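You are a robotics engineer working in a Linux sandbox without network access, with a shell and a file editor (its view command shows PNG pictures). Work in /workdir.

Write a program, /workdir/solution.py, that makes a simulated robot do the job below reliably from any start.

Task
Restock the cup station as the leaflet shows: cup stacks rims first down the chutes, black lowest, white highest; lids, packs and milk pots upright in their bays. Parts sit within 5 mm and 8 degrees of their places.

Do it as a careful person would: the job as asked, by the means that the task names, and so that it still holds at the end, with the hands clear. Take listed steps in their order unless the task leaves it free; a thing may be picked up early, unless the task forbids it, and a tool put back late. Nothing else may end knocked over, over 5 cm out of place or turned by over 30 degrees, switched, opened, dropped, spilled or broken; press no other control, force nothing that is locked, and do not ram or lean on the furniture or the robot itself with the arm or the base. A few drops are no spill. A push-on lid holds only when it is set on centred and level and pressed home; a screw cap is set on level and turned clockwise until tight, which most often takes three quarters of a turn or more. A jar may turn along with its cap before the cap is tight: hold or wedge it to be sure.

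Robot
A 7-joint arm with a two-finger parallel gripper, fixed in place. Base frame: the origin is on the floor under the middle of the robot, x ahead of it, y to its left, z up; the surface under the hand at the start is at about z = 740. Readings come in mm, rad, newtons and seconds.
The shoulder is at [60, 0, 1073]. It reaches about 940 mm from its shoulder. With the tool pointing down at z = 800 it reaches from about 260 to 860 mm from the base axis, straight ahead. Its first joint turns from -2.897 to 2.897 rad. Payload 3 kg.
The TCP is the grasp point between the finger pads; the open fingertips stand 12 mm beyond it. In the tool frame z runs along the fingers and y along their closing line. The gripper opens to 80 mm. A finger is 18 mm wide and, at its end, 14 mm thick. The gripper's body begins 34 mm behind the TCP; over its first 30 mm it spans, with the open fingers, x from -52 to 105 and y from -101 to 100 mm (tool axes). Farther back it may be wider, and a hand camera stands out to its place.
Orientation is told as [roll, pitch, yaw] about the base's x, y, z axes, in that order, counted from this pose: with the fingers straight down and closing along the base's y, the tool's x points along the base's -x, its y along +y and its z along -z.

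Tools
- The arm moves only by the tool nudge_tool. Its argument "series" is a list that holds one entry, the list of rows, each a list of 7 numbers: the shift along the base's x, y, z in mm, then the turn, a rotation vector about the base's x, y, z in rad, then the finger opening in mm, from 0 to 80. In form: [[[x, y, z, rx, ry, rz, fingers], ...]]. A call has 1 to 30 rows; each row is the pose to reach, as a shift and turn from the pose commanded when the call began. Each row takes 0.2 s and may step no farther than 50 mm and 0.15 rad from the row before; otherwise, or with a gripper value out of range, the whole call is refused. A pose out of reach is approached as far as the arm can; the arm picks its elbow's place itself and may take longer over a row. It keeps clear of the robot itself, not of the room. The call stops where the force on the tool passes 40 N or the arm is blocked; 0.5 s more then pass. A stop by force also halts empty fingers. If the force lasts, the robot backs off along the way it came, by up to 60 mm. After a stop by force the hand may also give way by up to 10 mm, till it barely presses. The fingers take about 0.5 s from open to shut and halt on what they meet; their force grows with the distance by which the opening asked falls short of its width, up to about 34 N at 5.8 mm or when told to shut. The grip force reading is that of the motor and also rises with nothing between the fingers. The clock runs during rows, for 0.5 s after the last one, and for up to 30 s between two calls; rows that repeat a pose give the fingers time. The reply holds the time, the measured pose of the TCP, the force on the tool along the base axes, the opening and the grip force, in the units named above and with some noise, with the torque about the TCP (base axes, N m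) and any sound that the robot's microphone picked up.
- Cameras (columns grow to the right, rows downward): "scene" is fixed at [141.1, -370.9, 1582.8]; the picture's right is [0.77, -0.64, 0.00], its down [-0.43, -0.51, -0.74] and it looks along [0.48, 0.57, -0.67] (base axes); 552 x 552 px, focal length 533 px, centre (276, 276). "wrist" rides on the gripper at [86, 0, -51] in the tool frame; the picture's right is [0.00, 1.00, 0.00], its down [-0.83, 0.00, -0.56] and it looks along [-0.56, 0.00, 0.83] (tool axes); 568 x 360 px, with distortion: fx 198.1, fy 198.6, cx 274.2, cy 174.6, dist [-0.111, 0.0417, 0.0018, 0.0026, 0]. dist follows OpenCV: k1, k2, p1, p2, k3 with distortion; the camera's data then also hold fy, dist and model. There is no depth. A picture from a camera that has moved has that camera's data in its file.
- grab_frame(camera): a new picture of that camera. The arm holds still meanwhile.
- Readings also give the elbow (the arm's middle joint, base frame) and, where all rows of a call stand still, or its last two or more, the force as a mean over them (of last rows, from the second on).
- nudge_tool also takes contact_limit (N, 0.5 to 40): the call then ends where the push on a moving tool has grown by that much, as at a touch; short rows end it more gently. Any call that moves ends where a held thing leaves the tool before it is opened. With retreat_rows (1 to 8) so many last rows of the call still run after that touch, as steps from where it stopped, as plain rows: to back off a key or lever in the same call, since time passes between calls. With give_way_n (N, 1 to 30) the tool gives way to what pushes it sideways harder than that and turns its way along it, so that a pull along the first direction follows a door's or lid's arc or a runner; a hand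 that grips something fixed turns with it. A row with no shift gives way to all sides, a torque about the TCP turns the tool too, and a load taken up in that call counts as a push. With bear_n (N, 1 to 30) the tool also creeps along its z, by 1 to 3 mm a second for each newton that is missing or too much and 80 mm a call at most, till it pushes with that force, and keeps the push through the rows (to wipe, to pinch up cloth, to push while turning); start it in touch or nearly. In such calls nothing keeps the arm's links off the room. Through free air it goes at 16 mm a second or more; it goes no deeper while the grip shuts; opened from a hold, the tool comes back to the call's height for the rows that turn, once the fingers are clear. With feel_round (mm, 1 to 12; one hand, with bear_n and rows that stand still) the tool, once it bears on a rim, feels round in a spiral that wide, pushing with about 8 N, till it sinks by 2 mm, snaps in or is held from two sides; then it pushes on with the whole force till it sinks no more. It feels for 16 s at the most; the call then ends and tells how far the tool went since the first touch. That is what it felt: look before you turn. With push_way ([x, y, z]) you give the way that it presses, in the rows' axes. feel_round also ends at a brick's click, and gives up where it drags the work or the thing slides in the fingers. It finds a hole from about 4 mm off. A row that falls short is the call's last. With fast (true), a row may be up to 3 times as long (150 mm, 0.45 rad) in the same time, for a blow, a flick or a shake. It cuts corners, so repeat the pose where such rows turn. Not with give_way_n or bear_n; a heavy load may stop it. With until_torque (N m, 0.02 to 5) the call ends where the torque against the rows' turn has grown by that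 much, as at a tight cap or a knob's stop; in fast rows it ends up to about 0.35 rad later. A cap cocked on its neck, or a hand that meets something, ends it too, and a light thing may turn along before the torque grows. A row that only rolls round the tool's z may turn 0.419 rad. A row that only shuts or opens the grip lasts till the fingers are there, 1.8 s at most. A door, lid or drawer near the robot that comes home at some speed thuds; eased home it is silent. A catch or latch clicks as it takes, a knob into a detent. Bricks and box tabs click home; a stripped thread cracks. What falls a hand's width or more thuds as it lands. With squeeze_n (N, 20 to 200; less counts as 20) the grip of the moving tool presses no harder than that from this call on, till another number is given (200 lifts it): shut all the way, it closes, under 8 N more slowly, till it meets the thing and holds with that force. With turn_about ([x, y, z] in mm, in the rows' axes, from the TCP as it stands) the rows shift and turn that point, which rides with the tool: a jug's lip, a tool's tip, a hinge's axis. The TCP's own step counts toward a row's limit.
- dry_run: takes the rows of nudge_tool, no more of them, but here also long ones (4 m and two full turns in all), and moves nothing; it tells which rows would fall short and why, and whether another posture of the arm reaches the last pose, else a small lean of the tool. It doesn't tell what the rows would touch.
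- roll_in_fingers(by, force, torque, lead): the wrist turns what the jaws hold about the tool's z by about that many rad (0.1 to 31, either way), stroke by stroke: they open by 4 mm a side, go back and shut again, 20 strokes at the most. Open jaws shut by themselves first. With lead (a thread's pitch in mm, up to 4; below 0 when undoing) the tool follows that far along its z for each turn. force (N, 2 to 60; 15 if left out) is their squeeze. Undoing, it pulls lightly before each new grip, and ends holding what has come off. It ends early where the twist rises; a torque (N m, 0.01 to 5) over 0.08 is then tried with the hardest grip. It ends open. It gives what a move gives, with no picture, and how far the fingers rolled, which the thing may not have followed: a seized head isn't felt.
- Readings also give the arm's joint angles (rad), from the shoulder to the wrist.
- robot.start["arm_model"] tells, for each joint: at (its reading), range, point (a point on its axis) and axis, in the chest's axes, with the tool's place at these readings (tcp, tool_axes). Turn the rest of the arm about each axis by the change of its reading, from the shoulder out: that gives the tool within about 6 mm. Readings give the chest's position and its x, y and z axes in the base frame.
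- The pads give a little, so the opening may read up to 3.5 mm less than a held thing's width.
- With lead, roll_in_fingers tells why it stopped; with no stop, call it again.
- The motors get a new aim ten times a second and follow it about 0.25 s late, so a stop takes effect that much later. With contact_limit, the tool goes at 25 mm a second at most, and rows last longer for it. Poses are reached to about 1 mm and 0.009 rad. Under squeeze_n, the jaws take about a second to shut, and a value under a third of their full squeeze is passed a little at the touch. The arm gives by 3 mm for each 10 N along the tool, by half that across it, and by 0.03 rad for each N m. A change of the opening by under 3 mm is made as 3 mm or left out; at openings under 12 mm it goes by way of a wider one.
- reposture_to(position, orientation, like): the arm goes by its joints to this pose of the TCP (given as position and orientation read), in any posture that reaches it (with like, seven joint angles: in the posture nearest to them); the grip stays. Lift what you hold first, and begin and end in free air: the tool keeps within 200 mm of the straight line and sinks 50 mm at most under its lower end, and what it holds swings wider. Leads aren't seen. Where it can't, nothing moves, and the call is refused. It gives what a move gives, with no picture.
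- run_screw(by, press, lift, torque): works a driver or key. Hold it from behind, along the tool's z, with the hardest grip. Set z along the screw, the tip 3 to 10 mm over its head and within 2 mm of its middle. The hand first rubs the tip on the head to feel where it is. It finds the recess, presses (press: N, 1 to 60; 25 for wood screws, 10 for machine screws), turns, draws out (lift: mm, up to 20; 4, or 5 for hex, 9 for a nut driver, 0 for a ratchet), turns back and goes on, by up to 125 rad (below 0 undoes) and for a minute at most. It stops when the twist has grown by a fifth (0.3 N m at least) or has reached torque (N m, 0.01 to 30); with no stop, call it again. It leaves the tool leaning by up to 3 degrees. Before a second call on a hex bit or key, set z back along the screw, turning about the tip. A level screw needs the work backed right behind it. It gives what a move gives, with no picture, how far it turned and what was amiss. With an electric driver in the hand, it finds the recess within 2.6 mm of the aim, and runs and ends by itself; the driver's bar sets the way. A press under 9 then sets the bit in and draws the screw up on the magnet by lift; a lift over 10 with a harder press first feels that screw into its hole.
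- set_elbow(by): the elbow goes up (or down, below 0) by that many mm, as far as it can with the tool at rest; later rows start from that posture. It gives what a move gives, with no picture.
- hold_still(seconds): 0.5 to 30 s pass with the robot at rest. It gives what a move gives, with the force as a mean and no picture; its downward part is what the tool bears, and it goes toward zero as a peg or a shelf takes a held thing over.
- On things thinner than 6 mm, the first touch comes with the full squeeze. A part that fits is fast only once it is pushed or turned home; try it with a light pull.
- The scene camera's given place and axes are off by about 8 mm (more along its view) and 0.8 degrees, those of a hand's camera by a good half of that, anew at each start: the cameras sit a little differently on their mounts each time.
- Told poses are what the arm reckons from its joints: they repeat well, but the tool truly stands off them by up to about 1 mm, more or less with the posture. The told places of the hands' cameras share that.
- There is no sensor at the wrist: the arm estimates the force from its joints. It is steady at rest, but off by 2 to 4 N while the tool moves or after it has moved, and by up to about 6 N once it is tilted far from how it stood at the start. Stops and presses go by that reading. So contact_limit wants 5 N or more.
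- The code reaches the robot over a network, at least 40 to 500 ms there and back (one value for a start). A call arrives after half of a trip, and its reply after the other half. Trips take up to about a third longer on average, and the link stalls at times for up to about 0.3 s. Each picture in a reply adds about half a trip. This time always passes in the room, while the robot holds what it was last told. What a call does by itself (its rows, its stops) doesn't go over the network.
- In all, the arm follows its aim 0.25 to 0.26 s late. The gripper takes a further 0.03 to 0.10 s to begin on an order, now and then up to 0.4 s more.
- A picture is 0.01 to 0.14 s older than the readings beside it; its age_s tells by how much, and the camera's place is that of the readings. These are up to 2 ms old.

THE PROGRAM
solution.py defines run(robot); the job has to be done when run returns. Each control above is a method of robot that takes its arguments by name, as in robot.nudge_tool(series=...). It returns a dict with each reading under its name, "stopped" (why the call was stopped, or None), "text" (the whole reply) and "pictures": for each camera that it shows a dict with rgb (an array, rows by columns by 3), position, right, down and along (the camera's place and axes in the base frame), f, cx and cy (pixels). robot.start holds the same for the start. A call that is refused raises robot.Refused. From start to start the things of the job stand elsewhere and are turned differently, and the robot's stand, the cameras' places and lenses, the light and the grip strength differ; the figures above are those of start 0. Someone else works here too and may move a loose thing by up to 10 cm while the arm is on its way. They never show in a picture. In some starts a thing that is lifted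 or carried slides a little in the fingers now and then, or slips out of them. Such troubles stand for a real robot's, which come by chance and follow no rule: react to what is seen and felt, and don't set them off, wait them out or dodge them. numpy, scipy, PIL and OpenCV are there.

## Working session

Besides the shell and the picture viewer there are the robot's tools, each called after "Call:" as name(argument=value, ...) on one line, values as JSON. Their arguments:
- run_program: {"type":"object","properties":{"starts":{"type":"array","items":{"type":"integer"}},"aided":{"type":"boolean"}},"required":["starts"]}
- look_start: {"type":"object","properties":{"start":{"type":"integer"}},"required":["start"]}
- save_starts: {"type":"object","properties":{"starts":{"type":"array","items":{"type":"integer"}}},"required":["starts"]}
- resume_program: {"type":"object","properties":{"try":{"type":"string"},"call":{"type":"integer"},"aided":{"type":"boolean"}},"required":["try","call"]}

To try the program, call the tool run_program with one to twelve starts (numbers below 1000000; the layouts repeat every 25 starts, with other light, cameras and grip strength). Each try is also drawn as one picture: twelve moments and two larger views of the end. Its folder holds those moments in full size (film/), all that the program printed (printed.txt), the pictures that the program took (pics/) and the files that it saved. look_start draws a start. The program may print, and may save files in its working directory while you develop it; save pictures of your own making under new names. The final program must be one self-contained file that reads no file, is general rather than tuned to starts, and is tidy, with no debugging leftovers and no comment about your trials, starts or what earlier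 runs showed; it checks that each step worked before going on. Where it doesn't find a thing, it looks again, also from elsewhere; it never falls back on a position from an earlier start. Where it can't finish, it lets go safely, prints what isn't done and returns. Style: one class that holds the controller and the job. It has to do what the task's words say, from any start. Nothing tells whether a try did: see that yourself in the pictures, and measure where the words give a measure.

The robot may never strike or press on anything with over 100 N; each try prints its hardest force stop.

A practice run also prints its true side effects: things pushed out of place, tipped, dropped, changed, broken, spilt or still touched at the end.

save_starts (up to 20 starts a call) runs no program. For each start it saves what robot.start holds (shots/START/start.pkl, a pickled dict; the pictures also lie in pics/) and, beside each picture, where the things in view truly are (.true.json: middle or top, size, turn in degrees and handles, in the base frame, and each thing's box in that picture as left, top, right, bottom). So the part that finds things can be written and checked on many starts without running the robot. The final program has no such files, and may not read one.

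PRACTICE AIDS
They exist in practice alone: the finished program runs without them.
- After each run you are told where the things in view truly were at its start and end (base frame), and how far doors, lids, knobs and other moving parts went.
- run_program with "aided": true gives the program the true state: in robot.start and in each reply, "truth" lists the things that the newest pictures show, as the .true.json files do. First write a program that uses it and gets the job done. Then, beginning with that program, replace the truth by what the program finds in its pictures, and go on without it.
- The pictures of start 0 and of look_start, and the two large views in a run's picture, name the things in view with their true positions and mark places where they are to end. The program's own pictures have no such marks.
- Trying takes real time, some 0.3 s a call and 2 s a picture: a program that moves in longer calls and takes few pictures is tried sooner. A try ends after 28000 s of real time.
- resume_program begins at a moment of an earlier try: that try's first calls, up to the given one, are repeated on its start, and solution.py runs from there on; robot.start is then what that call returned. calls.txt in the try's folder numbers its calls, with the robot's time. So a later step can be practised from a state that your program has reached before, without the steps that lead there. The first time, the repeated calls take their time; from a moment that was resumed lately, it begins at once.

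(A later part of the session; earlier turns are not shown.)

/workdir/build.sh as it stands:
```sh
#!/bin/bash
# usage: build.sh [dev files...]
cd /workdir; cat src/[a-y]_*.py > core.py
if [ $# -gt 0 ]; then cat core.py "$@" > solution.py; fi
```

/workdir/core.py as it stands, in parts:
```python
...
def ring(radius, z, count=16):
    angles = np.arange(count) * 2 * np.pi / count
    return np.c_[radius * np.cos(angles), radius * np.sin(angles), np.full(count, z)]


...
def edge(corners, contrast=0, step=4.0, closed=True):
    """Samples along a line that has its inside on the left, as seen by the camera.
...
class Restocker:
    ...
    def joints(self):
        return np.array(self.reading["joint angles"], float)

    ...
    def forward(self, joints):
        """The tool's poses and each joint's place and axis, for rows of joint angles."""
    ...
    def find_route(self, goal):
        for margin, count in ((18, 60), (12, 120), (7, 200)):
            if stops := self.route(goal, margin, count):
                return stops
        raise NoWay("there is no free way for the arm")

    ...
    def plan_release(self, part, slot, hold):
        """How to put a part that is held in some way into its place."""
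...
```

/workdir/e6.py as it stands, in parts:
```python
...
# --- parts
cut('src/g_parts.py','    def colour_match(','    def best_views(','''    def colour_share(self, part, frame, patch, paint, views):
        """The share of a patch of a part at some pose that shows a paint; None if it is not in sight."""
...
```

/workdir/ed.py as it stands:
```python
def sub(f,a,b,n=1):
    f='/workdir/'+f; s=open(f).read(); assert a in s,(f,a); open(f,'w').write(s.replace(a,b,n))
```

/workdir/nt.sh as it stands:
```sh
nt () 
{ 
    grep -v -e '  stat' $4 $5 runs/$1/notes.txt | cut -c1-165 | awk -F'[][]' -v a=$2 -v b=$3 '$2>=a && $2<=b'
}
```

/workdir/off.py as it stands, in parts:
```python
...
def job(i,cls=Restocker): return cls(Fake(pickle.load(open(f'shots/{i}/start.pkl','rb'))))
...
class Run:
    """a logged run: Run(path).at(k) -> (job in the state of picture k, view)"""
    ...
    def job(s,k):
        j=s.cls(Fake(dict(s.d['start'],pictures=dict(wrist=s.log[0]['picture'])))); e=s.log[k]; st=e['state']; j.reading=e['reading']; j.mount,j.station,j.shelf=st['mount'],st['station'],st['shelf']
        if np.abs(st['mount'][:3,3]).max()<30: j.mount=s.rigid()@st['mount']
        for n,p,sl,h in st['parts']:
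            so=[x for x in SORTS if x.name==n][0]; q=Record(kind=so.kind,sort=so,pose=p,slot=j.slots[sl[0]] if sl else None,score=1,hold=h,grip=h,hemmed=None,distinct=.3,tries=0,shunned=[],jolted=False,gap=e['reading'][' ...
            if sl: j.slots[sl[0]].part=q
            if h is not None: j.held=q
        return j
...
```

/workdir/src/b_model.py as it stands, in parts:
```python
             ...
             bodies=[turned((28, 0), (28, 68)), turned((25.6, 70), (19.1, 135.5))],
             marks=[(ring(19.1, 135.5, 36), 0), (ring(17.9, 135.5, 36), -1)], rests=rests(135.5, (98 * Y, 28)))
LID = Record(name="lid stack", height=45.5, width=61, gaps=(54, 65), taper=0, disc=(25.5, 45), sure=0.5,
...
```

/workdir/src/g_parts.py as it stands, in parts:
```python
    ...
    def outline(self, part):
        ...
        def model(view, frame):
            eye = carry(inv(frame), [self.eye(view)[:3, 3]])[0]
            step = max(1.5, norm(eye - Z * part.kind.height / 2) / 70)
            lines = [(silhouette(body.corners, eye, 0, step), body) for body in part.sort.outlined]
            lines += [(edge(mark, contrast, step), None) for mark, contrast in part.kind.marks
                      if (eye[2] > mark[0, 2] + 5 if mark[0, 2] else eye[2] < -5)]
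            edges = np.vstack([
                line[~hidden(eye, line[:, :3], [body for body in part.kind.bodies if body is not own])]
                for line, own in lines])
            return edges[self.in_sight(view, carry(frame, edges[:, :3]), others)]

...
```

Call:
run_program(starts=[43,44,45,46,49,51,55,58], aided=true)

```text
start 43: the program ran to its end; ended at 1109 s after 768 calls; force stops 0; side effects: none; picture: runs/019_start43/film.png
truly, at the start (base frame, mm): cup station middle [473.0, 151.0, 837.0], turned -91.0 degrees; black espresso cup stack middle [498.0, 420.0, 808.0], turned -89.0 degrees; brown espresso cup stack middle [599.0, 558.0, 808.0], turned -108.0 degrees; white espresso cup stack middle [319.0, 511.0, 808.0], turned 54.0 degrees; black espresso cup stack middle [708.0, 437.0, 808.0], turned 143.0 degrees; brown espresso cup stack middle [407.0, 419.0, 808.0], turned -112.0 degrees; white espresso cup stack middle [511.0, 533.0, 808.0], turned -110.0 degrees; black espresso lid stack middle [417.0, -273.0, 763.0], turned -54.0 degrees; white espresso lid stack middle [445.0, -118.0, 763.0], turned -78.0 degrees; black espresso lid stack middle [350.0, -147.0, 763.0], turned -114.0 degrees; stirrer pack middle [307.0, -256.0, 789.0], turned -145.0 degrees; stirrer pack middle [646.0, -256.0, 789.0], turned 55.0 degrees; sugar pack middle [734.0, -235.0, 789.0], turned -76.0 degrees; sugar pack middle [631.0, 153.0, 789.0], turned -7.0 degrees; coffee pack middle [736.0, -123.0, 789.0], turned 76.0 degrees; coffee pack middle [549.0, -246.0, 789.0], turned -43.0 degrees
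truly, at the end (base frame, mm): cup station middle [473.0, 151.0, 837.0], turned -91.0 degrees; black espresso cup stack middle [418.0, 323.0, 821.0], turned -135.0 degrees; brown espresso cup stack middle [461.0, -25.0, 868.0], turned 106.0 degrees; white espresso cup stack middle [508.0, -26.0, 915.0], turned -16.0 degrees; black espresso cup stack middle [414.0, -23.0, 821.0], turned -10.0 degrees; brown espresso cup stack middle [465.0, 323.0, 868.0], turned 147.0 degrees; white espresso cup stack middle [513.0, 323.0, 916.0], turned -76.0 degrees; black espresso lid stack middle [454.0, 221.0, 771.0], turned -37.0 degrees; white espresso lid stack middle [451.0, 151.0, 771.0], turned -138.0 degrees; black espresso lid stack middle [452.0, 80.0, 771.0], turned 76.0 degrees; stirrer pack middle [512.0, 203.0, 841.0], turned -91.0 degrees; stirrer pack middle [513.0, 237.0, 841.0], turned 89.0 degrees; sugar pack middle [512.0, 166.0, 841.0], turned -91.0 degrees; sugar pack middle [512.0, 134.0, 841.0], turned 90.0 degrees; coffee pack middle [511.0, 99.0, 841.0], turned -91.0 degrees; coffee pack middle [510.0, 64.0, 841.0], turned 90.0 degrees
[21] the black cup stack met something on its way down; [121] the arm refuses a move: it found no way there; nothing moved; [177] not done: white cup stack; filled 18 978 1108.6

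start 44: the program ran to its end; ended at 1492 s after 885 calls; force stops 0; side effects: none; picture: runs/019_start44/film.png
truly, at the start (base frame, mm): cup station middle [459.0, 451.0, 837.0], turned -42.0 degrees; black espresso cup stack middle [289.0, 667.0, 808.0], turned -63.0 degrees; brown espresso cup stack middle [244.0, 784.0, 808.0], turned -61.0 degrees; white espresso cup stack middle [105.0, 623.0, 808.0], turned -42.0 degrees; black espresso cup stack middle [358.0, 795.0, 808.0], turned -65.0 degrees; brown espresso cup stack middle [174.0, 553.0, 808.0], turned -46.0 degrees; white espresso cup stack middle [161.0, 703.0, 808.0], turned -48.0 degrees; black espresso lid stack middle [837.0, 161.0, 763.0], turned -148.0 degrees; white espresso lid stack middle [430.0, 199.0, 763.0], turned -23.0 degrees; black espresso lid stack middle [517.0, 132.0, 763.0], turned -76.0 degrees; stirrer pack middle [643.0, 264.0, 789.0], turned -50.0 degrees; stirrer pack middle [731.0, 255.0, 789.0], turned -159.0 degrees; sugar pack middle [729.0, 43.0, 789.0], turned 95.0 degrees; sugar pack middle [893.0, 319.0, 789.0], turned 169.0 degrees; coffee pack middle [683.0, 316.0, 789.0], turned -47.0 degrees; coffee pack middle [814.0, 396.0, 789.0], turned -20.0 degrees
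truly, at the end (base frame, mm): cup station middle [459.0, 451.0, 837.0], turned -42.0 degrees; black espresso cup stack middle [292.0, 525.0, 821.0], turned -138.0 degrees; brown espresso cup stack middle [583.0, 325.0, 868.0], turned 166.0 degrees; white espresso cup stack middle [356.0, 595.0, 915.0], turned -102.0 degrees; black espresso cup stack middle [551.0, 290.0, 821.0], turned 154.0 degrees; brown espresso cup stack middle [325.0, 559.0, 868.0], turned -109.0 degrees; white espresso cup stack middle [614.0, 360.0, 915.0], turned -118.0 degrees; black espresso lid stack middle [497.0, 388.0, 771.0], turned -142.0 degrees; white espresso lid stack middle [445.0, 436.0, 771.0], turned -77.0 degrees; black espresso lid stack middle [392.0, 483.0, 771.0], turned -51.0 degrees; stirrer pack middle [446.0, 515.0, 841.0], turned -42.0 degrees; stirrer pack middle [420.0, 538.0, 841.0], turned 138.0 degrees; sugar pack middle [472.0, 491.0, 841.0], turned 138.0 degrees; sugar pack middle [497.0, 467.0, 841.0], turned -42.0 degrees; coffee pack middle [548.0, 420.0, 841.0], turned 138.0 degrees; coffee pack middle [523.0, 444.0, 841.0], turned -42.0 degrees
[32] the milk pot is not seen where it was; [37] the milk pot is not seen where it was; [225] a white cup stack is not to be found; [228] not done: white cup stack; filled 18 1264 1491.7

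start 45: the program ran to its end; ended at 1269 s after 887 calls; force stops 0; side effects: none; picture: runs/019_start45/film.png
truly, at the start (base frame, mm): cup station middle [589.0, -229.0, 837.0], turned -137.0 degrees; black espresso cup stack middle [789.0, -42.0, 808.0], turned -121.0 degrees; brown espresso cup stack middle [961.0, -69.0, 808.0], turned -119.0 degrees; white espresso cup stack middle [811.0, 101.0, 808.0], turned -81.0 degrees; black espresso cup stack middle [928.0, -180.0, 808.0], turned -161.0 degrees; brown espresso cup stack middle [698.0, 45.0, 808.0], turned -127.0 degrees; white espresso cup stack middle [895.0, 27.0, 808.0], turned -132.0 degrees; black espresso lid stack middle [317.0, -451.0, 763.0], turned 137.0 degrees; white espresso lid stack middle [451.0, -106.0, 763.0], turned 40.0 degrees; black espresso lid stack middle [290.0, -311.0, 763.0], turned 37.0 degrees; stirrer pack middle [455.0, -485.0, 789.0], turned 112.0 degrees; stirrer pack middle [373.0, -614.0, 789.0], turned 21.0 degrees; sugar pack middle [354.0, -535.0, 789.0], turned 179.0 degrees; sugar pack middle [139.0, -441.0, 789.0], turned 175.0 degrees; coffee pack middle [504.0, -528.0, 789.0], turned -128.0 degrees; coffee pack middle [378.0, -401.0, 789.0], turned 81.0 degrees
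truly, at the end (base frame, mm): cup station middle [589.0, -229.0, 837.0], turned -137.0 degrees; black espresso cup stack middle [421.0, -306.0, 820.0], turned 120.0 degrees; brown espresso cup stack middle [454.0, -340.0, 868.0], turned 44.0 degrees; white espresso cup stack middle [741.0, -139.0, 915.0], turned -63.0 degrees; black espresso cup stack middle [677.0, -69.0, 820.0], turned -32.0 degrees; brown espresso cup stack middle [708.0, -105.0, 868.0], turned 161.0 degrees; white espresso cup stack middle [485.0, -376.0, 916.0], turned -83.0 degrees; black espresso lid stack middle [627.0, -166.0, 771.0], turned 174.0 degrees; white espresso lid stack middle [574.0, -213.0, 771.0], turned -164.0 degrees; black espresso lid stack middle [523.0, -262.0, 771.0], turned -111.0 degrees; stirrer pack middle [653.0, -221.0, 841.0], turned 43.0 degrees; stirrer pack middle [679.0, -198.0, 841.0], turned 43.0 degrees; sugar pack middle [602.0, -267.0, 841.0], turned 43.0 degrees; sugar pack middle [627.0, -246.0, 841.0], turned -138.0 degrees; coffee pack middle [551.0, -316.0, 841.0], turned 43.0 degrees; coffee pack middle [576.0, -292.0, 841.0], turned -137.0 degrees
[18] the black cup stack slipped out of the fingers; [31] the black cup stack is not seen where it was; [89] the coffee pack met something on its way down; [91] the coffee pack met something on its way down; [97] the coffee pack slipped out of the fingers; [103] the coffee pack slipped out of the fingers; [126] the sugar pack met something on its way down; [128] the sugar pack met something on its way down; [130] the sugar pack met something on its way down; [132] the sugar pack met something on its way down; [204] not done: white cup stack, white cup stack; filled 17 1133 1268.3

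start 46: the program ran to its end; ended at 1411 s after 975 calls; force stops 0; side effects: none; picture: runs/019_start46/film.png
truly, at the start (base frame, mm): cup station middle [507.0, 259.0, 837.0], turned -93.0 degrees; black espresso cup stack middle [485.0, 525.0, 808.0], turned -90.0 degrees; brown espresso cup stack middle [712.0, 547.0, 808.0], turned 126.0 degrees; white espresso cup stack middle [296.0, 589.0, 808.0], turned -159.0 degrees; black espresso cup stack middle [618.0, 550.0, 808.0], turned -101.0 degrees; brown espresso cup stack middle [404.0, 552.0, 808.0], turned -97.0 degrees; white espresso cup stack middle [480.0, 640.0, 808.0], turned -177.0 degrees; black espresso lid stack middle [322.0, -132.0, 763.0], turned -124.0 degrees; white espresso lid stack middle [399.0, -35.0, 763.0], turned -77.0 degrees; black espresso lid stack middle [305.0, -33.0, 763.0], turned -100.0 degrees; stirrer pack middle [526.0, -85.0, 789.0], turned 172.0 degrees; stirrer pack middle [521.0, -171.0, 789.0], turned -102.0 degrees; sugar pack middle [430.0, -125.0, 789.0], turned 121.0 degrees; sugar pack middle [622.0, -21.0, 789.0], turned -48.0 degrees; coffee pack middle [583.0, -101.0, 789.0], turned -33.0 degrees; coffee pack middle [692.0, -30.0, 789.0], turned -99.0 degrees
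truly, at the end (base frame, mm): cup station middle [507.0, 259.0, 837.0], turned -93.0 degrees; black espresso cup stack middle [460.0, 434.0, 821.0], turned -154.0 degrees; brown espresso cup stack middle [487.0, 87.0, 868.0], turned -24.0 degrees; white espresso cup stack middle [535.0, 86.0, 915.0], turned 112.0 degrees; black espresso cup stack middle [440.0, 86.0, 821.0], turned 161.0 degrees; brown espresso cup stack middle [506.0, 434.0, 868.0], turned -167.0 degrees; white espresso cup stack middle [554.0, 430.0, 915.0], turned -137.0 degrees; black espresso lid stack middle [491.0, 331.0, 771.0], turned 137.0 degrees; white espresso lid stack middle [485.0, 261.0, 771.0], turned 160.0 degrees; black espresso lid stack middle [482.0, 190.0, 771.0], turned 21.0 degrees; stirrer pack middle [548.0, 310.0, 841.0], turned 87.0 degrees; stirrer pack middle [550.0, 344.0, 841.0], turned -93.0 degrees; sugar pack middle [547.0, 274.0, 841.0], turned 86.0 degrees; sugar pack middle [545.0, 240.0, 841.0], turned -93.0 degrees; coffee pack middle [541.0, 170.0, 841.0], turned -93.0 degrees; coffee pack middle [542.0, 205.0, 841.0], turned 87.0 degrees
[42] the station is not quite where it was; [99] the coffee pack has slid in the fingers; [100] the coffee pack has slid in the fingers; [115] the coffee pack slipped out of the fingers; [196] the arm refuses a move: it found no way there; nothing moved; [196] the arm refuses a move: it found no way there; nothing moved; [196] the arm refuses a move: it found no way there; nothing moved; [196] the arm refuses a move: it found no way there; nothing moved; [196] the arm refuses a move: it found no way there; nothing moved; [196] the arm refuses a move: it found no way there; nothing moved; [196] the arm refuses a move: it found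 no way there; nothing moved; [196] the arm refuses a move: it found no way there; nothing moved; [196] the arm refuses a move: it found no way there; nothing moved; [196] the arm refuses a move: it found no way there; nothing moved; [196] the arm refuses a move: it found no way there; nothing moved; [196] the arm refuses a move: it found no way there; nothing moved; [196] the arm refuses a move: it found no way there; nothing moved; [199] the arm refuses a move: it found no way there; nothing moved; [199] the arm refuses a move: it found no way there; nothing moved; [199] the arm refuses a move: it found no way there; nothing moved; [199] the arm refuses a move: it found no way there; nothing moved; [199] the arm refuses a move: it found no way there; nothing moved; [210] the station is restocked; filled 19 1255 1410.4

start 49: the program ran to its end; ended at 1183 s after 852 calls; force stops 0; side effects: none; picture: runs/019_start49/film.png
truly, at the start (base frame, mm): cup station middle [498.0, 292.0, 837.0], turned -48.0 degrees; black espresso cup stack middle [327.0, 508.0, 808.0], turned -40.0 degrees; brown espresso cup stack middle [328.0, 662.0, 808.0], turned -50.0 degrees; white espresso cup stack middle [146.0, 525.0, 808.0], turned -176.0 degrees; black espresso cup stack middle [512.0, 691.0, 808.0], turned -35.0 degrees; brown espresso cup stack middle [228.0, 402.0, 808.0], turned -62.0 degrees; white espresso cup stack middle [251.0, 619.0, 808.0], turned 37.0 degrees; black espresso lid stack middle [750.0, -94.0, 763.0], turned 102.0 degrees; white espresso lid stack middle [697.0, 57.0, 763.0], turned -44.0 degrees; black espresso lid stack middle [646.0, -160.0, 763.0], turned -50.0 degrees; stirrer pack middle [525.0, 17.0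, 789.0], turned 8.0 degrees; stirrer pack middle [790.0, 144.0, 789.0], turned -17.0 degrees; sugar pack middle [747.0, 282.0, 789.0], turned 20.0 degrees; sugar pack middle [814.0, 37.0, 789.0], turned -170.0 degrees; coffee pack middle [832.0, 208.0, 789.0], turned -133.0 degrees; coffee pack middle [892.0, 78.0, 789.0], turned 100.0 degrees
truly, at the end (base frame, mm): cup station middle [499.0, 291.0, 837.0], turned -48.0 degrees; black espresso cup stack middle [339.0, 383.0, 820.0], turned -73.0 degrees; brown espresso cup stack middle [606.0, 156.0, 868.0], turned -95.0 degrees; white espresso cup stack middle [412.0, 443.0, 915.0], turned 140.0 degrees; black espresso cup stack middle [573.0, 123.0, 820.0], turned 179.0 degrees; brown espresso cup stack middle [375.0, 413.0, 868.0], turned -73.0 degrees; white espresso cup stack middle [641.0, 188.0, 915.0], turned -56.0 degrees; black espresso lid stack middle [532.0, 225.0, 771.0], turned 97.0 degrees; white espresso lid stack middle [484.0, 277.0, 771.0], turned 160.0 degrees; black espresso lid stack middle [436.0, 330.0, 771.0], turned -20.0 degrees; stirrer pack middle [492.0, 356.0, 841.0], turned 132.0 degrees; stirrer pack middle [470.0, 381.0, 841.0], turned -48.0 degrees; sugar pack middle [539.0, 303.0, 841.0], turned -48.0 degrees; sugar pack middle [516.0, 329.0, 841.0], turned -49.0 degrees; coffee pack middle [586.0, 252.0, 841.0], turned 132.0 degrees; coffee pack middle [563.0, 278.0, 841.0], turned 132.0 degrees
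[200] not done: white cup stack; filled 18 1116 1183.2

start 51: the program ran to its end; ended at 1320 s after 855 calls; force stops 0; side effects: none; picture: runs/019_start51/film.png
truly, at the start (base frame, mm): cup station middle [531.0, 269.0, 837.0], turned -91.0 degrees; black espresso cup stack middle [521.0, 534.0, 808.0], turned -104.0 degrees; brown espresso cup stack middle [647.0, 612.0, 808.0], turned 133.0 degrees; white espresso cup stack middle [331.0, 647.0, 808.0], turned -102.0 degrees; black espresso cup stack middle [494.0, 707.0, 808.0], turned 44.0 degrees; brown espresso cup stack middle [396.0, 543.0, 808.0], turned -105.0 degrees; white espresso cup stack middle [541.0, 618.0, 808.0], turned -88.0 degrees; black espresso lid stack middle [363.0, -140.0, 763.0], turned -98.0 degrees; white espresso lid stack middle [380.0, -22.0, 763.0], turned -91.0 degrees; black espresso lid stack middle [299.0, -53.0, 763.0], turned -94.0 degrees; stirrer pack middle [540.0, -25.0, 789.0], turned -104.0 degrees; stirrer pack middle [558.0, -109.0, 789.0], turned 20.0 degrees; sugar pack middle [458.0, -81.0, 789.0], turned 55.0 degrees; sugar pack middle [456.0, -7.0, 789.0], turned -18.0 degrees; coffee pack middle [411.0, -248.0, 789.0], turned -51.0 degrees; coffee pack middle [531.0, -219.0, 789.0], turned -55.0 degrees
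truly, at the end (base frame, mm): cup station middle [531.0, 269.0, 837.0], turned -91.0 degrees; black espresso cup stack middle [470.0, 98.0, 820.0], turned 163.0 degrees; brown espresso cup stack middle [518.0, 96.0, 868.0], turned -138.0 degrees; white espresso cup stack middle [571.0, 442.0, 915.0], turned -83.0 degrees; black espresso cup stack middle [476.0, 444.0, 820.0], turned -116.0 degrees; brown espresso cup stack middle [524.0, 440.0, 868.0], turned 137.0 degrees; white espresso cup stack middle [565.0, 95.0, 915.0], turned -72.0 degrees; black espresso lid stack middle [512.0, 340.0, 771.0], turned 153.0 degrees; white espresso lid stack middle [511.0, 270.0, 771.0], turned 154.0 degrees; black espresso lid stack middle [510.0, 201.0, 771.0], turned 93.0 degrees; stirrer pack middle [571.0, 354.0, 841.0], turned -91.0 degrees; stirrer pack middle [570.0, 320.0, 841.0], turned 89.0 degrees; sugar pack middle [570.0, 285.0, 841.0], turned 89.0 degrees; sugar pack middle [569.0, 250.0, 841.0], turned 89.0 degrees; coffee pack middle [569.0, 216.0, 841.0], turned 89.0 degrees; coffee pack middle [567.0, 182.0, 841.0], turned 89.0 degrees
[63] the stirrer pack met something on its way down; [122] the arm refuses a move: it found no way there; nothing moved; [122] the arm refuses a move: it found no way there; nothing moved; [122] the arm refuses a move: it found no way there; nothing moved; [122] the arm refuses a move: it found no way there; nothing moved; [122] the arm refuses a move: it found no way there; nothing moved; [122] the arm refuses a move: it found no way there; nothing moved; [122] the arm refuses a move: it found no way there; nothing moved; [122] the arm refuses a move: it found no way there; nothing moved; [122] the arm refuses a move: it found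 no way there; nothing moved; [122] the arm refuses a move: it found no way there; nothing moved; [122] the arm refuses a move: it found no way there; nothing moved; [122] the arm refuses a move: it found no way there; nothing moved; [122] the arm refuses a move: it found no way there; nothing moved; [186] not done: white cup stack; filled 18 1101 1320.0

start 55: the program ran to its end; ended at 1348 s after 843 calls; force stops 0; side effects: none; picture: runs/019_start55/film.png
truly, at the start (base frame, mm): cup station middle [574.0, -208.0, 837.0], turned -138.0 degrees; black espresso cup stack middle [752.0, -15.0, 808.0], turned -137.0 degrees; brown espresso cup stack middle [831.0, 134.0, 808.0], turned -71.0 degrees; white espresso cup stack middle [722.0, 160.0, 808.0], turned 66.0 degrees; black espresso cup stack middle [859.0, -71.0, 808.0], turned -167.0 degrees; brown espresso cup stack middle [682.0, 70.0, 808.0], turned -121.0 degrees; white espresso cup stack middle [826.0, 18.0, 808.0], turned -135.0 degrees; black espresso lid stack middle [290.0, -537.0, 763.0], turned 67.0 degrees; white espresso lid stack middle [320.0, -389.0, 763.0], turned -149.0 degrees; black espresso lid stack middle [222.0, -290.0, 763.0], turned -144.0 degrees; stirrer pack middle [427.0, -425.0, 789.0], turned 111.0 degrees; stirrer pack middle [472.0, -502.0, 789.0], turned -82.0 degrees; sugar pack middle [127.0, -468.0, 789.0], turned 72.0 degrees; sugar pack middle [315.0, -189.0, 789.0], turned -34.0 degrees; coffee pack middle [204.0, -581.0, 789.0], turned 1.0 degrees; coffee pack middle [149.0, -344.0, 789.0], turned -7.0 degrees
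truly, at the end (base frame, mm): cup station middle [574.0, -208.0, 837.0], turned -138.0 degrees; black espresso cup stack middle [664.0, -49.0, 821.0], turned 109.0 degrees; brown espresso cup stack middle [438.0, -318.0, 868.0], turned -32.0 degrees; white espresso cup stack middle [471.0, -352.0, 915.0], turned 17.0 degrees; black espresso cup stack middle [405.0, -284.0, 820.0], turned 49.0 degrees; brown espresso cup stack middle [696.0, -84.0, 868.0], turned 148.0 degrees; white espresso cup stack middle [727.0, -120.0, 915.0], turned -113.0 degrees; black espresso lid stack middle [612.0, -144.0, 771.0], turned 108.0 degrees; white espresso lid stack middle [560.0, -191.0, 771.0], turned 79.0 degrees; black espresso lid stack middle [508.0, -240.0, 771.0], turned -31.0 degrees; stirrer pack middle [639.0, -200.0, 841.0], turned 42.0 degrees; stirrer pack middle [664.0, -179.0, 841.0], turned -138.0 degrees; sugar pack middle [613.0, -225.0, 841.0], turned -138.0 degrees; sugar pack middle [587.0, -248.0, 841.0], turned 42.0 degrees; coffee pack middle [537.0, -294.0, 841.0], turned 42.0 degrees; coffee pack middle [562.0, -271.0, 841.0], turned 42.0 degrees
[23] the white cup stack is not seen where it was; [76] the stirrer pack met something on its way down; [101] the coffee pack met something on its way down; [103] the coffee pack met something on its way down; [138] the white lid stack is not seen where it was; [200] not done: white cup stack; filled 18 1238 1347.4

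start 58: the program ran to its end; ended at 1438 s after 865 calls; force stops 0; side effects: none; picture: runs/019_start58/film.png
truly, at the start (base frame, mm): cup station middle [512.0, 300.0, 837.0], turned -45.0 degrees; black espresso cup stack middle [368.0, 578.0, 808.0], turned -34.0 degrees; brown espresso cup stack middle [242.0, 678.0, 808.0], turned 130.0 degrees; white espresso cup stack middle [198.0, 498.0, 808.0], turned -47.0 degrees; black espresso cup stack middle [418.0, 740.0, 808.0], turned -147.0 degrees; brown espresso cup stack middle [227.0, 334.0, 808.0], turned 137.0 degrees; white espresso cup stack middle [305.0, 513.0, 808.0], turned -17.0 degrees; black espresso lid stack middle [733.0, -43.0, 763.0], turned 111.0 degrees; white espresso lid stack middle [507.0, 35.0, 763.0], turned -41.0 degrees; black espresso lid stack middle [642.0, 36.0, 763.0], turned -43.0 degrees; stirrer pack middle [779.0, 255.0, 790.0], turned -34.0 degrees; stirrer pack middle [753.0, 161.0, 789.0], turned 76.0 degrees; sugar pack middle [813.0, -112.0, 789.0], turned 87.0 degrees; sugar pack middle [887.0, 288.0, 789.0], turned -102.0 degrees; coffee pack middle [447.0, 119.0, 789.0], turned 53.0 degrees; coffee pack middle [798.0, 27.0, 789.0], turned 126.0 degrees
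truly, at the end (base frame, mm): cup station middle [511.0, 300.0, 837.0], turned -45.0 degrees; black espresso cup stack middle [347.0, 384.0, 820.0], turned -70.0 degrees; brown espresso cup stack middle [628.0, 168.0, 868.0], turned 88.0 degrees; white espresso cup stack middle [660.0, 203.0, 915.0], turned 1.0 degrees; black espresso cup stack middle [591.0, 137.0, 820.0], turned 29.0 degrees; brown espresso cup stack middle [383.0, 415.0, 868.0], turned 122.0 degrees; white espresso cup stack middle [416.0, 449.0, 915.0], turned -53.0 degrees; black espresso lid stack middle [548.0, 235.0, 771.0], turned 116.0 degrees; white espresso lid stack middle [496.0, 283.0, 771.0], turned -116.0 degrees; black espresso lid stack middle [447.0, 336.0, 771.0], turned -48.0 degrees; stirrer pack middle [477.0, 388.0, 841.0], turned -45.0 degrees; stirrer pack middle [502.0, 363.0, 841.0], turned 135.0 degrees; sugar pack middle [527.0, 339.0, 841.0], turned 135.0 degrees; sugar pack middle [551.0, 315.0, 841.0], turned -45.0 degrees; coffee pack middle [575.0, 290.0, 841.0], turned -46.0 degrees; coffee pack middle [600.0, 266.0, 841.0], turned 135.0 degrees
[196] the station is restocked; filled 19 1163 1437.5
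```

```bash
cd /workdir; . nt.sh; for s in 43 44 45 49 51 55; do echo $s; grep 'unseen white cup' runs/019_start$s/notes.txt | tail -n 7 | awk '{printf "%s %s%s %s %s; ", $1,$6,$7,$(NF-1),$NF} END{print ""}'; done; nt 019_start46 193 201 -e '  load' | uniq | head -24; nt 019_start51 119 125 -e '  load'| uniq | head -8;  nt 019_start43 119 123 -e '  load'; grep -n -m3 -i refus runs/019_start46/calls.txt | cut -c1-400
```

```text
43
[171] [-174.85. 0.3 None; [173] [174.85. 0.0 None; [177] [-174.85. 0.28 None; [177] [-174.85. 0.0 None; [177] [-174.85. 0.55 1.0; [177] [174.85. 0.0 None; [177] [174.85. 0.15 None; 
44
[198] [174.85. 0.51 1.0; [199] [174.85. 0.0 None; [200] [174.85. 0.0 None; [201] [174.85. 0.0 None; [202] [174.85. 0.0 None; [228] [-174.85. 0.0 None; [228] [-174.85. 0.0 None; 
45
[200] [-174.85. 0.35 None; [204] [-174.85. 0.15 None; [204] [-174.85. 0.0 None; [204] [-174.85. 0.48 1.0; [204] [174.85. 0.0 None; [204] [174.85. 0.22 None; [204] [174.85. 0.54 1.0; 
49
[194] [-174.85. 0.15 None; [196] [174.85. 0.0 None; [200] [-174.85. 0.1 None; [200] [-174.85. 0.0 None; [200] [-174.85. 0.54 1.0; [200] [174.85. 0.0 None; [200] [174.85. 0.1 None; 
51
[174] [-174.85. 0.0 None; [175] [-174.85. 0.0 None; [186] [-174.85. 0.0 None; [186] [-174.85. 0.0 None; [186] [-174.85. 0.52 1.0; [186] [174.85. 0.0 None; [186] [174.85. 0.0 None; 
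55
[192] [174.85. 0.0 None; [196] [-174.85. 0.57 None; [200] [-174.85. 0.0 None; [200] [-174.85. 0.0 None; [200] [-174.85. 0.55 1.0; [200] [174.85. 0.0 None; [200] [174.85. 0.0 None; 
[193] PUT [17] room 5.5 q [ 0.7  0.2 -0.   2.5 -0.   0.4  1.5]
[196] TAKE milk pot [ 125. -212.    0.] room 12.0 level 23.0 skew/lean/roll [  0. -15.   0.] q [ 2.6  1.  -1.5  2.9  1.2  1.   1.5]
[196] SETBACK the arm refuses a move: it found no way there; nothing moved
[196] TAKE milk pot [ 125. -212.    0.] room 12.0 level 23.0 skew/lean/roll [  0. -15.   0.] q [ 2.6  1.  -1.5  2.9  1.2  1.   1.5]
[196] SETBACK the arm refuses a move: it found no way there; nothing moved
[196] TAKE milk pot [ 125. -212.    0.] room 12.0 level 23.0 skew/lean/roll [  0. -15.   0.] q [ 2.6  1.  -1.5  2.9  1.2  1.   1.5]
[196] SETBACK the arm refuses a move: it found no way there; nothing moved
[196] TAKE milk pot [ 125. -212.    0.] room 12.0 level 23.0 skew/lean/roll [  0. -15.   0.] q [ 2.6  1.  -1.5  2.9  1.2  1.   1.5]
[196] SETBACK the arm refuses a move: it found no way there; nothing moved
[196] TAKE milk pot [ 125. -212.    0.] room 12.0 level 23.0 skew/lean/roll [  0. -15.   0.] q [ 2.7  1.1 -1.5  2.9  1.3  1.   1.3]
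[196] SETBACK the arm refuses a move: it found no way there; nothing moved
[196] TAKE milk pot [ 125. -212.    0.] room 12.0 level 23.0 skew/lean/roll [  0. -15.   0.] q [ 2.6  1.  -1.5  2.9  1.2  1.   1.5]
[196] SETBACK the arm refuses a move: it found no way there; nothing moved
[196] TAKE milk pot [ 125. -212.    0.] room 12.0 level 23.0 skew/lean/roll [  0. -15.   0.] q [ 2.6  1.  -1.5  2.9  1.2  1.   1.5]
[196] SETBACK the arm refuses a move: it found no way there; nothing moved
[196] TAKE milk pot [ 125. -212.    0.] room 12.0 level 23.0 skew/lean/roll [  0. -15.   0.] q [ 2.6  1.  -1.5  2.9  1.2  1.   1.5]
[196] SETBACK the arm refuses a move: it found no way there; nothing moved
[196] TAKE milk pot [ 125. -212.    0.] room 12.0 level 23.0 skew/lean/roll [  0. -15.   0.] q [ 2.7  1.1 -1.4  2.9  1.3  1.   1.2]
[196] SETBACK the arm refuses a move: it found no way there; nothing moved
[196] TAKE milk pot [ 125. -212.    0.] room 12.0 level 23.0 skew/lean/roll [  0. -15.   0.] q [ 2.7  1.1 -1.5  2.9  1.3  1.   1.3]
[196] SETBACK the arm refuses a move: it found no way there; nothing moved
[196] TAKE milk pot [ 125. -212.    0.] room 12.0 level 23.0 skew/lean/roll [  0. -15.   0.] q [ 2.7  1.1 -1.5  2.9  1.3  1.   1.4]
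[196] SETBACK the arm refuses a move: it found no way there; nothing moved
[196] TAKE milk pot [ 125. -212.    0.] room 12.0 level 23.0 skew/lean/roll [  0. -15.   0.] q [ 2.7  1.1 -1.5  2.9  1.3  1.   1.3]
[120]   width 59.8
[122] PUT [13] room 7.83 q [ 2.   0.8 -1.2  2.6  0.   0.1  1.3]
[122] SETBACK the arm refuses a move: it found no way there; nothing moved
[122] PUT [13] room 7.83 q [ 2.   0.8 -1.2  2.6  0.   0.1  1.3]
[122] SETBACK the arm refuses a move: it found no way there; nothing moved
[122] PUT [13] room 7.83 q [ 2.   0.8 -1.2  2.6  0.   0.1  1.3]
[122] SETBACK the arm refuses a move: it found no way there; nothing moved
[122] PUT [13] room 7.83 q [ 2.   0.8 -1.2  2.6  0.   0.1  1.3]
[119]   width 59.6
[121] PUT [14] room 7.07 q [ 1.8  0.1 -1.2  2.8  0.9 -0.  -0.5]
[121] SETBACK the arm refuses a move: it found no way there; nothing moved
[121] PUT [14] room 7.07 q [ 1.8  0.1 -1.2  2.8  0.9 -0.  -0.5]
```

```bash
cd /workdir; grep -c . runs/019_start46/calls.txt; sed -n '800,803p' runs/019_start46/calls.txt | cut -c1-200; . nt.sh; nt 019_start46 197 210 -e '  load' | grep -v refuses | uniq | cut -c1-140 | tail -n 8;  nt 019_start51 122 128 -e '  load' | grep -v refuses | uniq | cut -c1-140|head; python - <<'E'
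from off import *
for n,ks in (('019_start46',(195,196,199,200)),('019_start51',(121,122)),('019_start43',(120,121))):
    r=Run(n)
    for k in ks: e=r.log[k]; print(n,k,e['tag'],np.array(e['reading']['joint angles']),e['reading']['position'],np.array(e['reading']['elbow']).round())
j=r.job(0); print(j.arm.low,j.arm.high)
E
```

```text
937
800 1209.9 s nudge_tool
801 1211.0 s nudge_tool
802 1212.1 s nudge_tool
803 1213.2 s nudge_tool
[210]   unseen black cup stack [-174.  -11.   31.] 0.0 None
[210]   unseen white cup stack [-174.   85.  127.] 0.24 None
[210]   unseen white cup stack [-174.   85.  127.] 0.0 None
[210]   unseen black cup stack [174. -11.  31.] 0.0 None
[210]   unseen brown cup stack [174.  37.  79.] 0.0 None
[210]   unseen white cup stack [174.  85. 127.] 0.0 None
[210]   unseen white cup stack [174.  85. 127.] 0.22 None
[210] SETBACK the station is restocked
[122] PUT [13] room 7.83 q [ 2.   0.8 -1.2  2.6  0.   0.1  1.3]
[122] PUT [13] room 6.84 q [ 1.9  0.7 -1.2  2.6  0.1  0.1  1.2]
[122] PUT [13] room 7.36 q [ 2.   0.9 -1.2  2.6  0.1  0.2  1.4]
[122] PUT [13] room 7.83 q [ 2.   0.8 -1.2  2.6  0.   0.1  1.3]
[122] SET DOWN
[124]   at [359.  -6.  -0.]
[127] FOUND 19 [('black lid stack', [359.0, -8.0, 0.0], 0.78, 1.0)]
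[127] TAKE white lid stack [ 292. -148.    0.] room 12.0 level 35.0 skew/lean/roll [  0. -20.   0.] q [-0.1 -0.1 -0.   2.8  0.3  0.7 -2.7]
019_start46 195 confirm put put deliver [ 0.68  0.24 -0.01  2.52 -0.01  0.39  1.47] [423.2, 289.1, 830.3] [ 180.   97. 1361.]
019_start46 196 look_from look_at inspect restock [ 0.78  0.16 -0.04  2.09 -0.14  1.22 -0.36] [446.3, 321.9, 972.3] [ 156.   91. 1372.]
019_start46 199 reach take take fetch [-0.05  0.23  0.73  2.6   2.73 -0.4   0.95] [289.2, 145.7, 835.4] [ 194.   49. 1367.]
019_start46 200 reach take take fetch [ 0.02  0.27  0.68  2.6   2.66 -0.37  1.03] [288.9, 145.6, 821.1] [ 205.   55. 1360.]
019_start51 121 take take fetch advance [ 2.09  1.42 -1.31  2.92  1.26  1.24  1.42] [302.0, -49.5, 832.4] [ -28.  313. 1100.]
019_start51 122 aim lower set_down set_down [ 1.08  0.58 -1.01  2.66  0.29 -0.04  0.96] [517.1, -87.2, 832.3] [ 221.  153. 1313.]
019_start43 120 take take fetch advance [-0.32  0.13 -0.02  2.65  0.79  0.51 -2.32] [442.2, -119.5, 831.9] [ 175.  -40. 1376.]
019_start43 121 aim lower put put [ 1.81  0.12 -1.21  2.8   0.92 -0.03 -0.5 ] [447.9, 150.5, 874.5] [ 118.   85. 1383.]
[-2.86 -1.73 -2.86  0.1  -2.86 -0.58 -3.65] [2.86 1.73 2.86 3.04 2.86 3.12 2.08]
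```

```bash
cd /workdir; export OMP_NUM_THREADS=1; python w12.py; sed -i 's/(ring(17.9, 135.5, 36), -1)/(ring(17.9, 135.5, 36), 0)/' src/b_model.py; ./build.sh; python w12.py
```

```text
plain 329 mean [-0.19  0.45  0.02 -0.09] sd [1.29 0.61 0.89 0.57] over3 11 over5 4 side>2.5 0
bumped 89 mean [-0.37  0.22 -0.95 -0.39] sd [2.31 0.91 0.85 0.97] over3 19 over5 5 side>2.5 1
plain 329 mean [-0.22  0.42  0.06 -0.14] sd [1.33 0.6  1.02 0.57] over3 14 over5 5 side>2.5 0
bumped 89 mean [-1.46  0.31 -0.35 -0.87] sd [2.78 1.19 1.47 1.11] over3 20 over5 13 side>2.5 5
```

```bash
cd /workdir; python - <<'E'
from ed import sub
sub('src/b_model.py','(ring(17.9, 135.5, 36), 0)','(ring(17.9, 135.5, 36), -1)')
sub('src/g_parts.py','''            lines += [(edge(mark, contrast, step), None) for mark, contrast in part.kind.marks
''','''            lines += [(edge(mark, contrast * (part is self.held), step), None) for mark, contrast in part.kind.marks
''')
E
./build.sh; for x in 51:121 46:195; do awk -v n=${x#*:} '/grab_frame/{c++} c==n+1' runs/019_start${x%:*}/calls.txt | cut -c1-60 | awk '{printf "%s %s %s|",$1,$2,substr($4,1,5)} END{print ""}'; done
python - <<'E'
from off import *
for n,k,q in (('019_start51',121,[2.,0.8,-1.2,2.6,0.,0.1,1.3]),('019_start46',195,[2.6,1.,-1.5,2.9,1.2,1.,1.5]),('019_start43',120,[1.8,0.1,-1.2,2.8,0.9,-0.,-0.5])):
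    r=Run(n); j=r.job(k); 
    if j.held:
        j.errand=1; sl=j.slots[13 if '51' in n else 14]; p=j.plan_release(j.held,sl,j.held.hold); q=p.low_joints
    R=np.array([j.joints()]+j.find_route(np.array(q))); T,P,A=j.forward(R); print(n); print(np.c_[R,T[:,:3,3].round(),P[:,5].round(),P[:,3].round()])
E
```

```text
555 902.9 grab_|556 905.8 repos|557 925.3 repos|558 927.1 repos|559 928.9 repos|
859 1278.0 grab_|860 1280.5 nudge|861 1282.3 repos|862 1284.5 repos|863 1286.7 repos|864 1288.4 repos|865 1290.9 nudge|866 1293.5 nudge|867 1295.8 nudge|868 1298.5 nudge|869 1299.8 repos|870 1302.1 nudge|871 1304.3 nudge|872 1306.6 nudge|873 1309.0 nudge|874 1311.5 nudge|875 1313.9 nudge|876 1316.3 nudge|877 1318.6 nudge|878 1320.2 nudge|879 1322.6 repos|880 1324.8 repos|
019_start51
[[   2.09    1.42   -1.31    2.92    1.26    1.24    1.42  302.    -49.    832.    284.     95.   1004.    -28.    313.   1100.  ]
 [   2.14    1.47   -1.48    2.94    1.11    1.33    1.39  302.    -49.    877.    285.     96.   1048.    -41.    310.   1097.  ]
 [   2.41    1.33   -1.62    2.72    0.89    1.28    1.47  354.    116.    912.    274.    233.   1087.   -112.    266.   1153.  ]
 [   2.33    1.19   -1.38    2.55    0.93    1.16    1.7   355.    196.    840.    274.    295.   1025.    -88.    273.   1175.  ]
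 [   2.25    0.91   -1.25    2.48    0.63    0.72    1.53  394.    275.    840.    265.    325.   1017.    -46.    255.   1247.  ]
 [   1.99    0.84   -1.24    2.63    0.05    0.07    1.29  496.    209.    867.    319.    214.   1005.     27.    263.   1264.  ]]
019_start46
[[   0.68    0.24   -0.01    2.52   -0.01    0.39    1.47  424.    289.    830.    355.    234.   1037.    180.     97.   1361.  ]
 [   2.24    0.27   -1.44    2.46    0.9     1.5     1.48  212.    339.    934.    319.    291.   1126.     66.    124.   1375.  ]
 [   2.6     1.     -1.5     2.9     1.2     1.      1.5   288.    149.    835.    209.    206.   1038.   -128.    209.   1239.  ]]
019_start43
[[  -0.32    0.13   -0.02    2.65    0.79    0.51   -2.32  443.   -120.    832.    377.   -113.   1047.    175.    -40.   1376.  ]
 [  -0.51   -0.36    0.01    2.91    0.53    0.73   -2.18  353.   -120.    913.    277.   -119.   1124.     30.     17.   1398.  ]
 [  -0.49   -0.92   -0.04    2.79    0.32    1.35   -1.85  319.    -81.   1092.    223.   -100.   1295.   -119.     91.   1331.  ]
 [   1.16   -0.09   -0.4     2.89    2.29    0.02   -2.44  297.    149.    841.    248.    178.   1058.    109.     31.   1395.  ]
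 [   1.82    0.13   -1.21    2.79    0.96   -0.03   -0.52  447.    149.    875.    299.    164.   1043.    117.     87.   1383.  ]]
```

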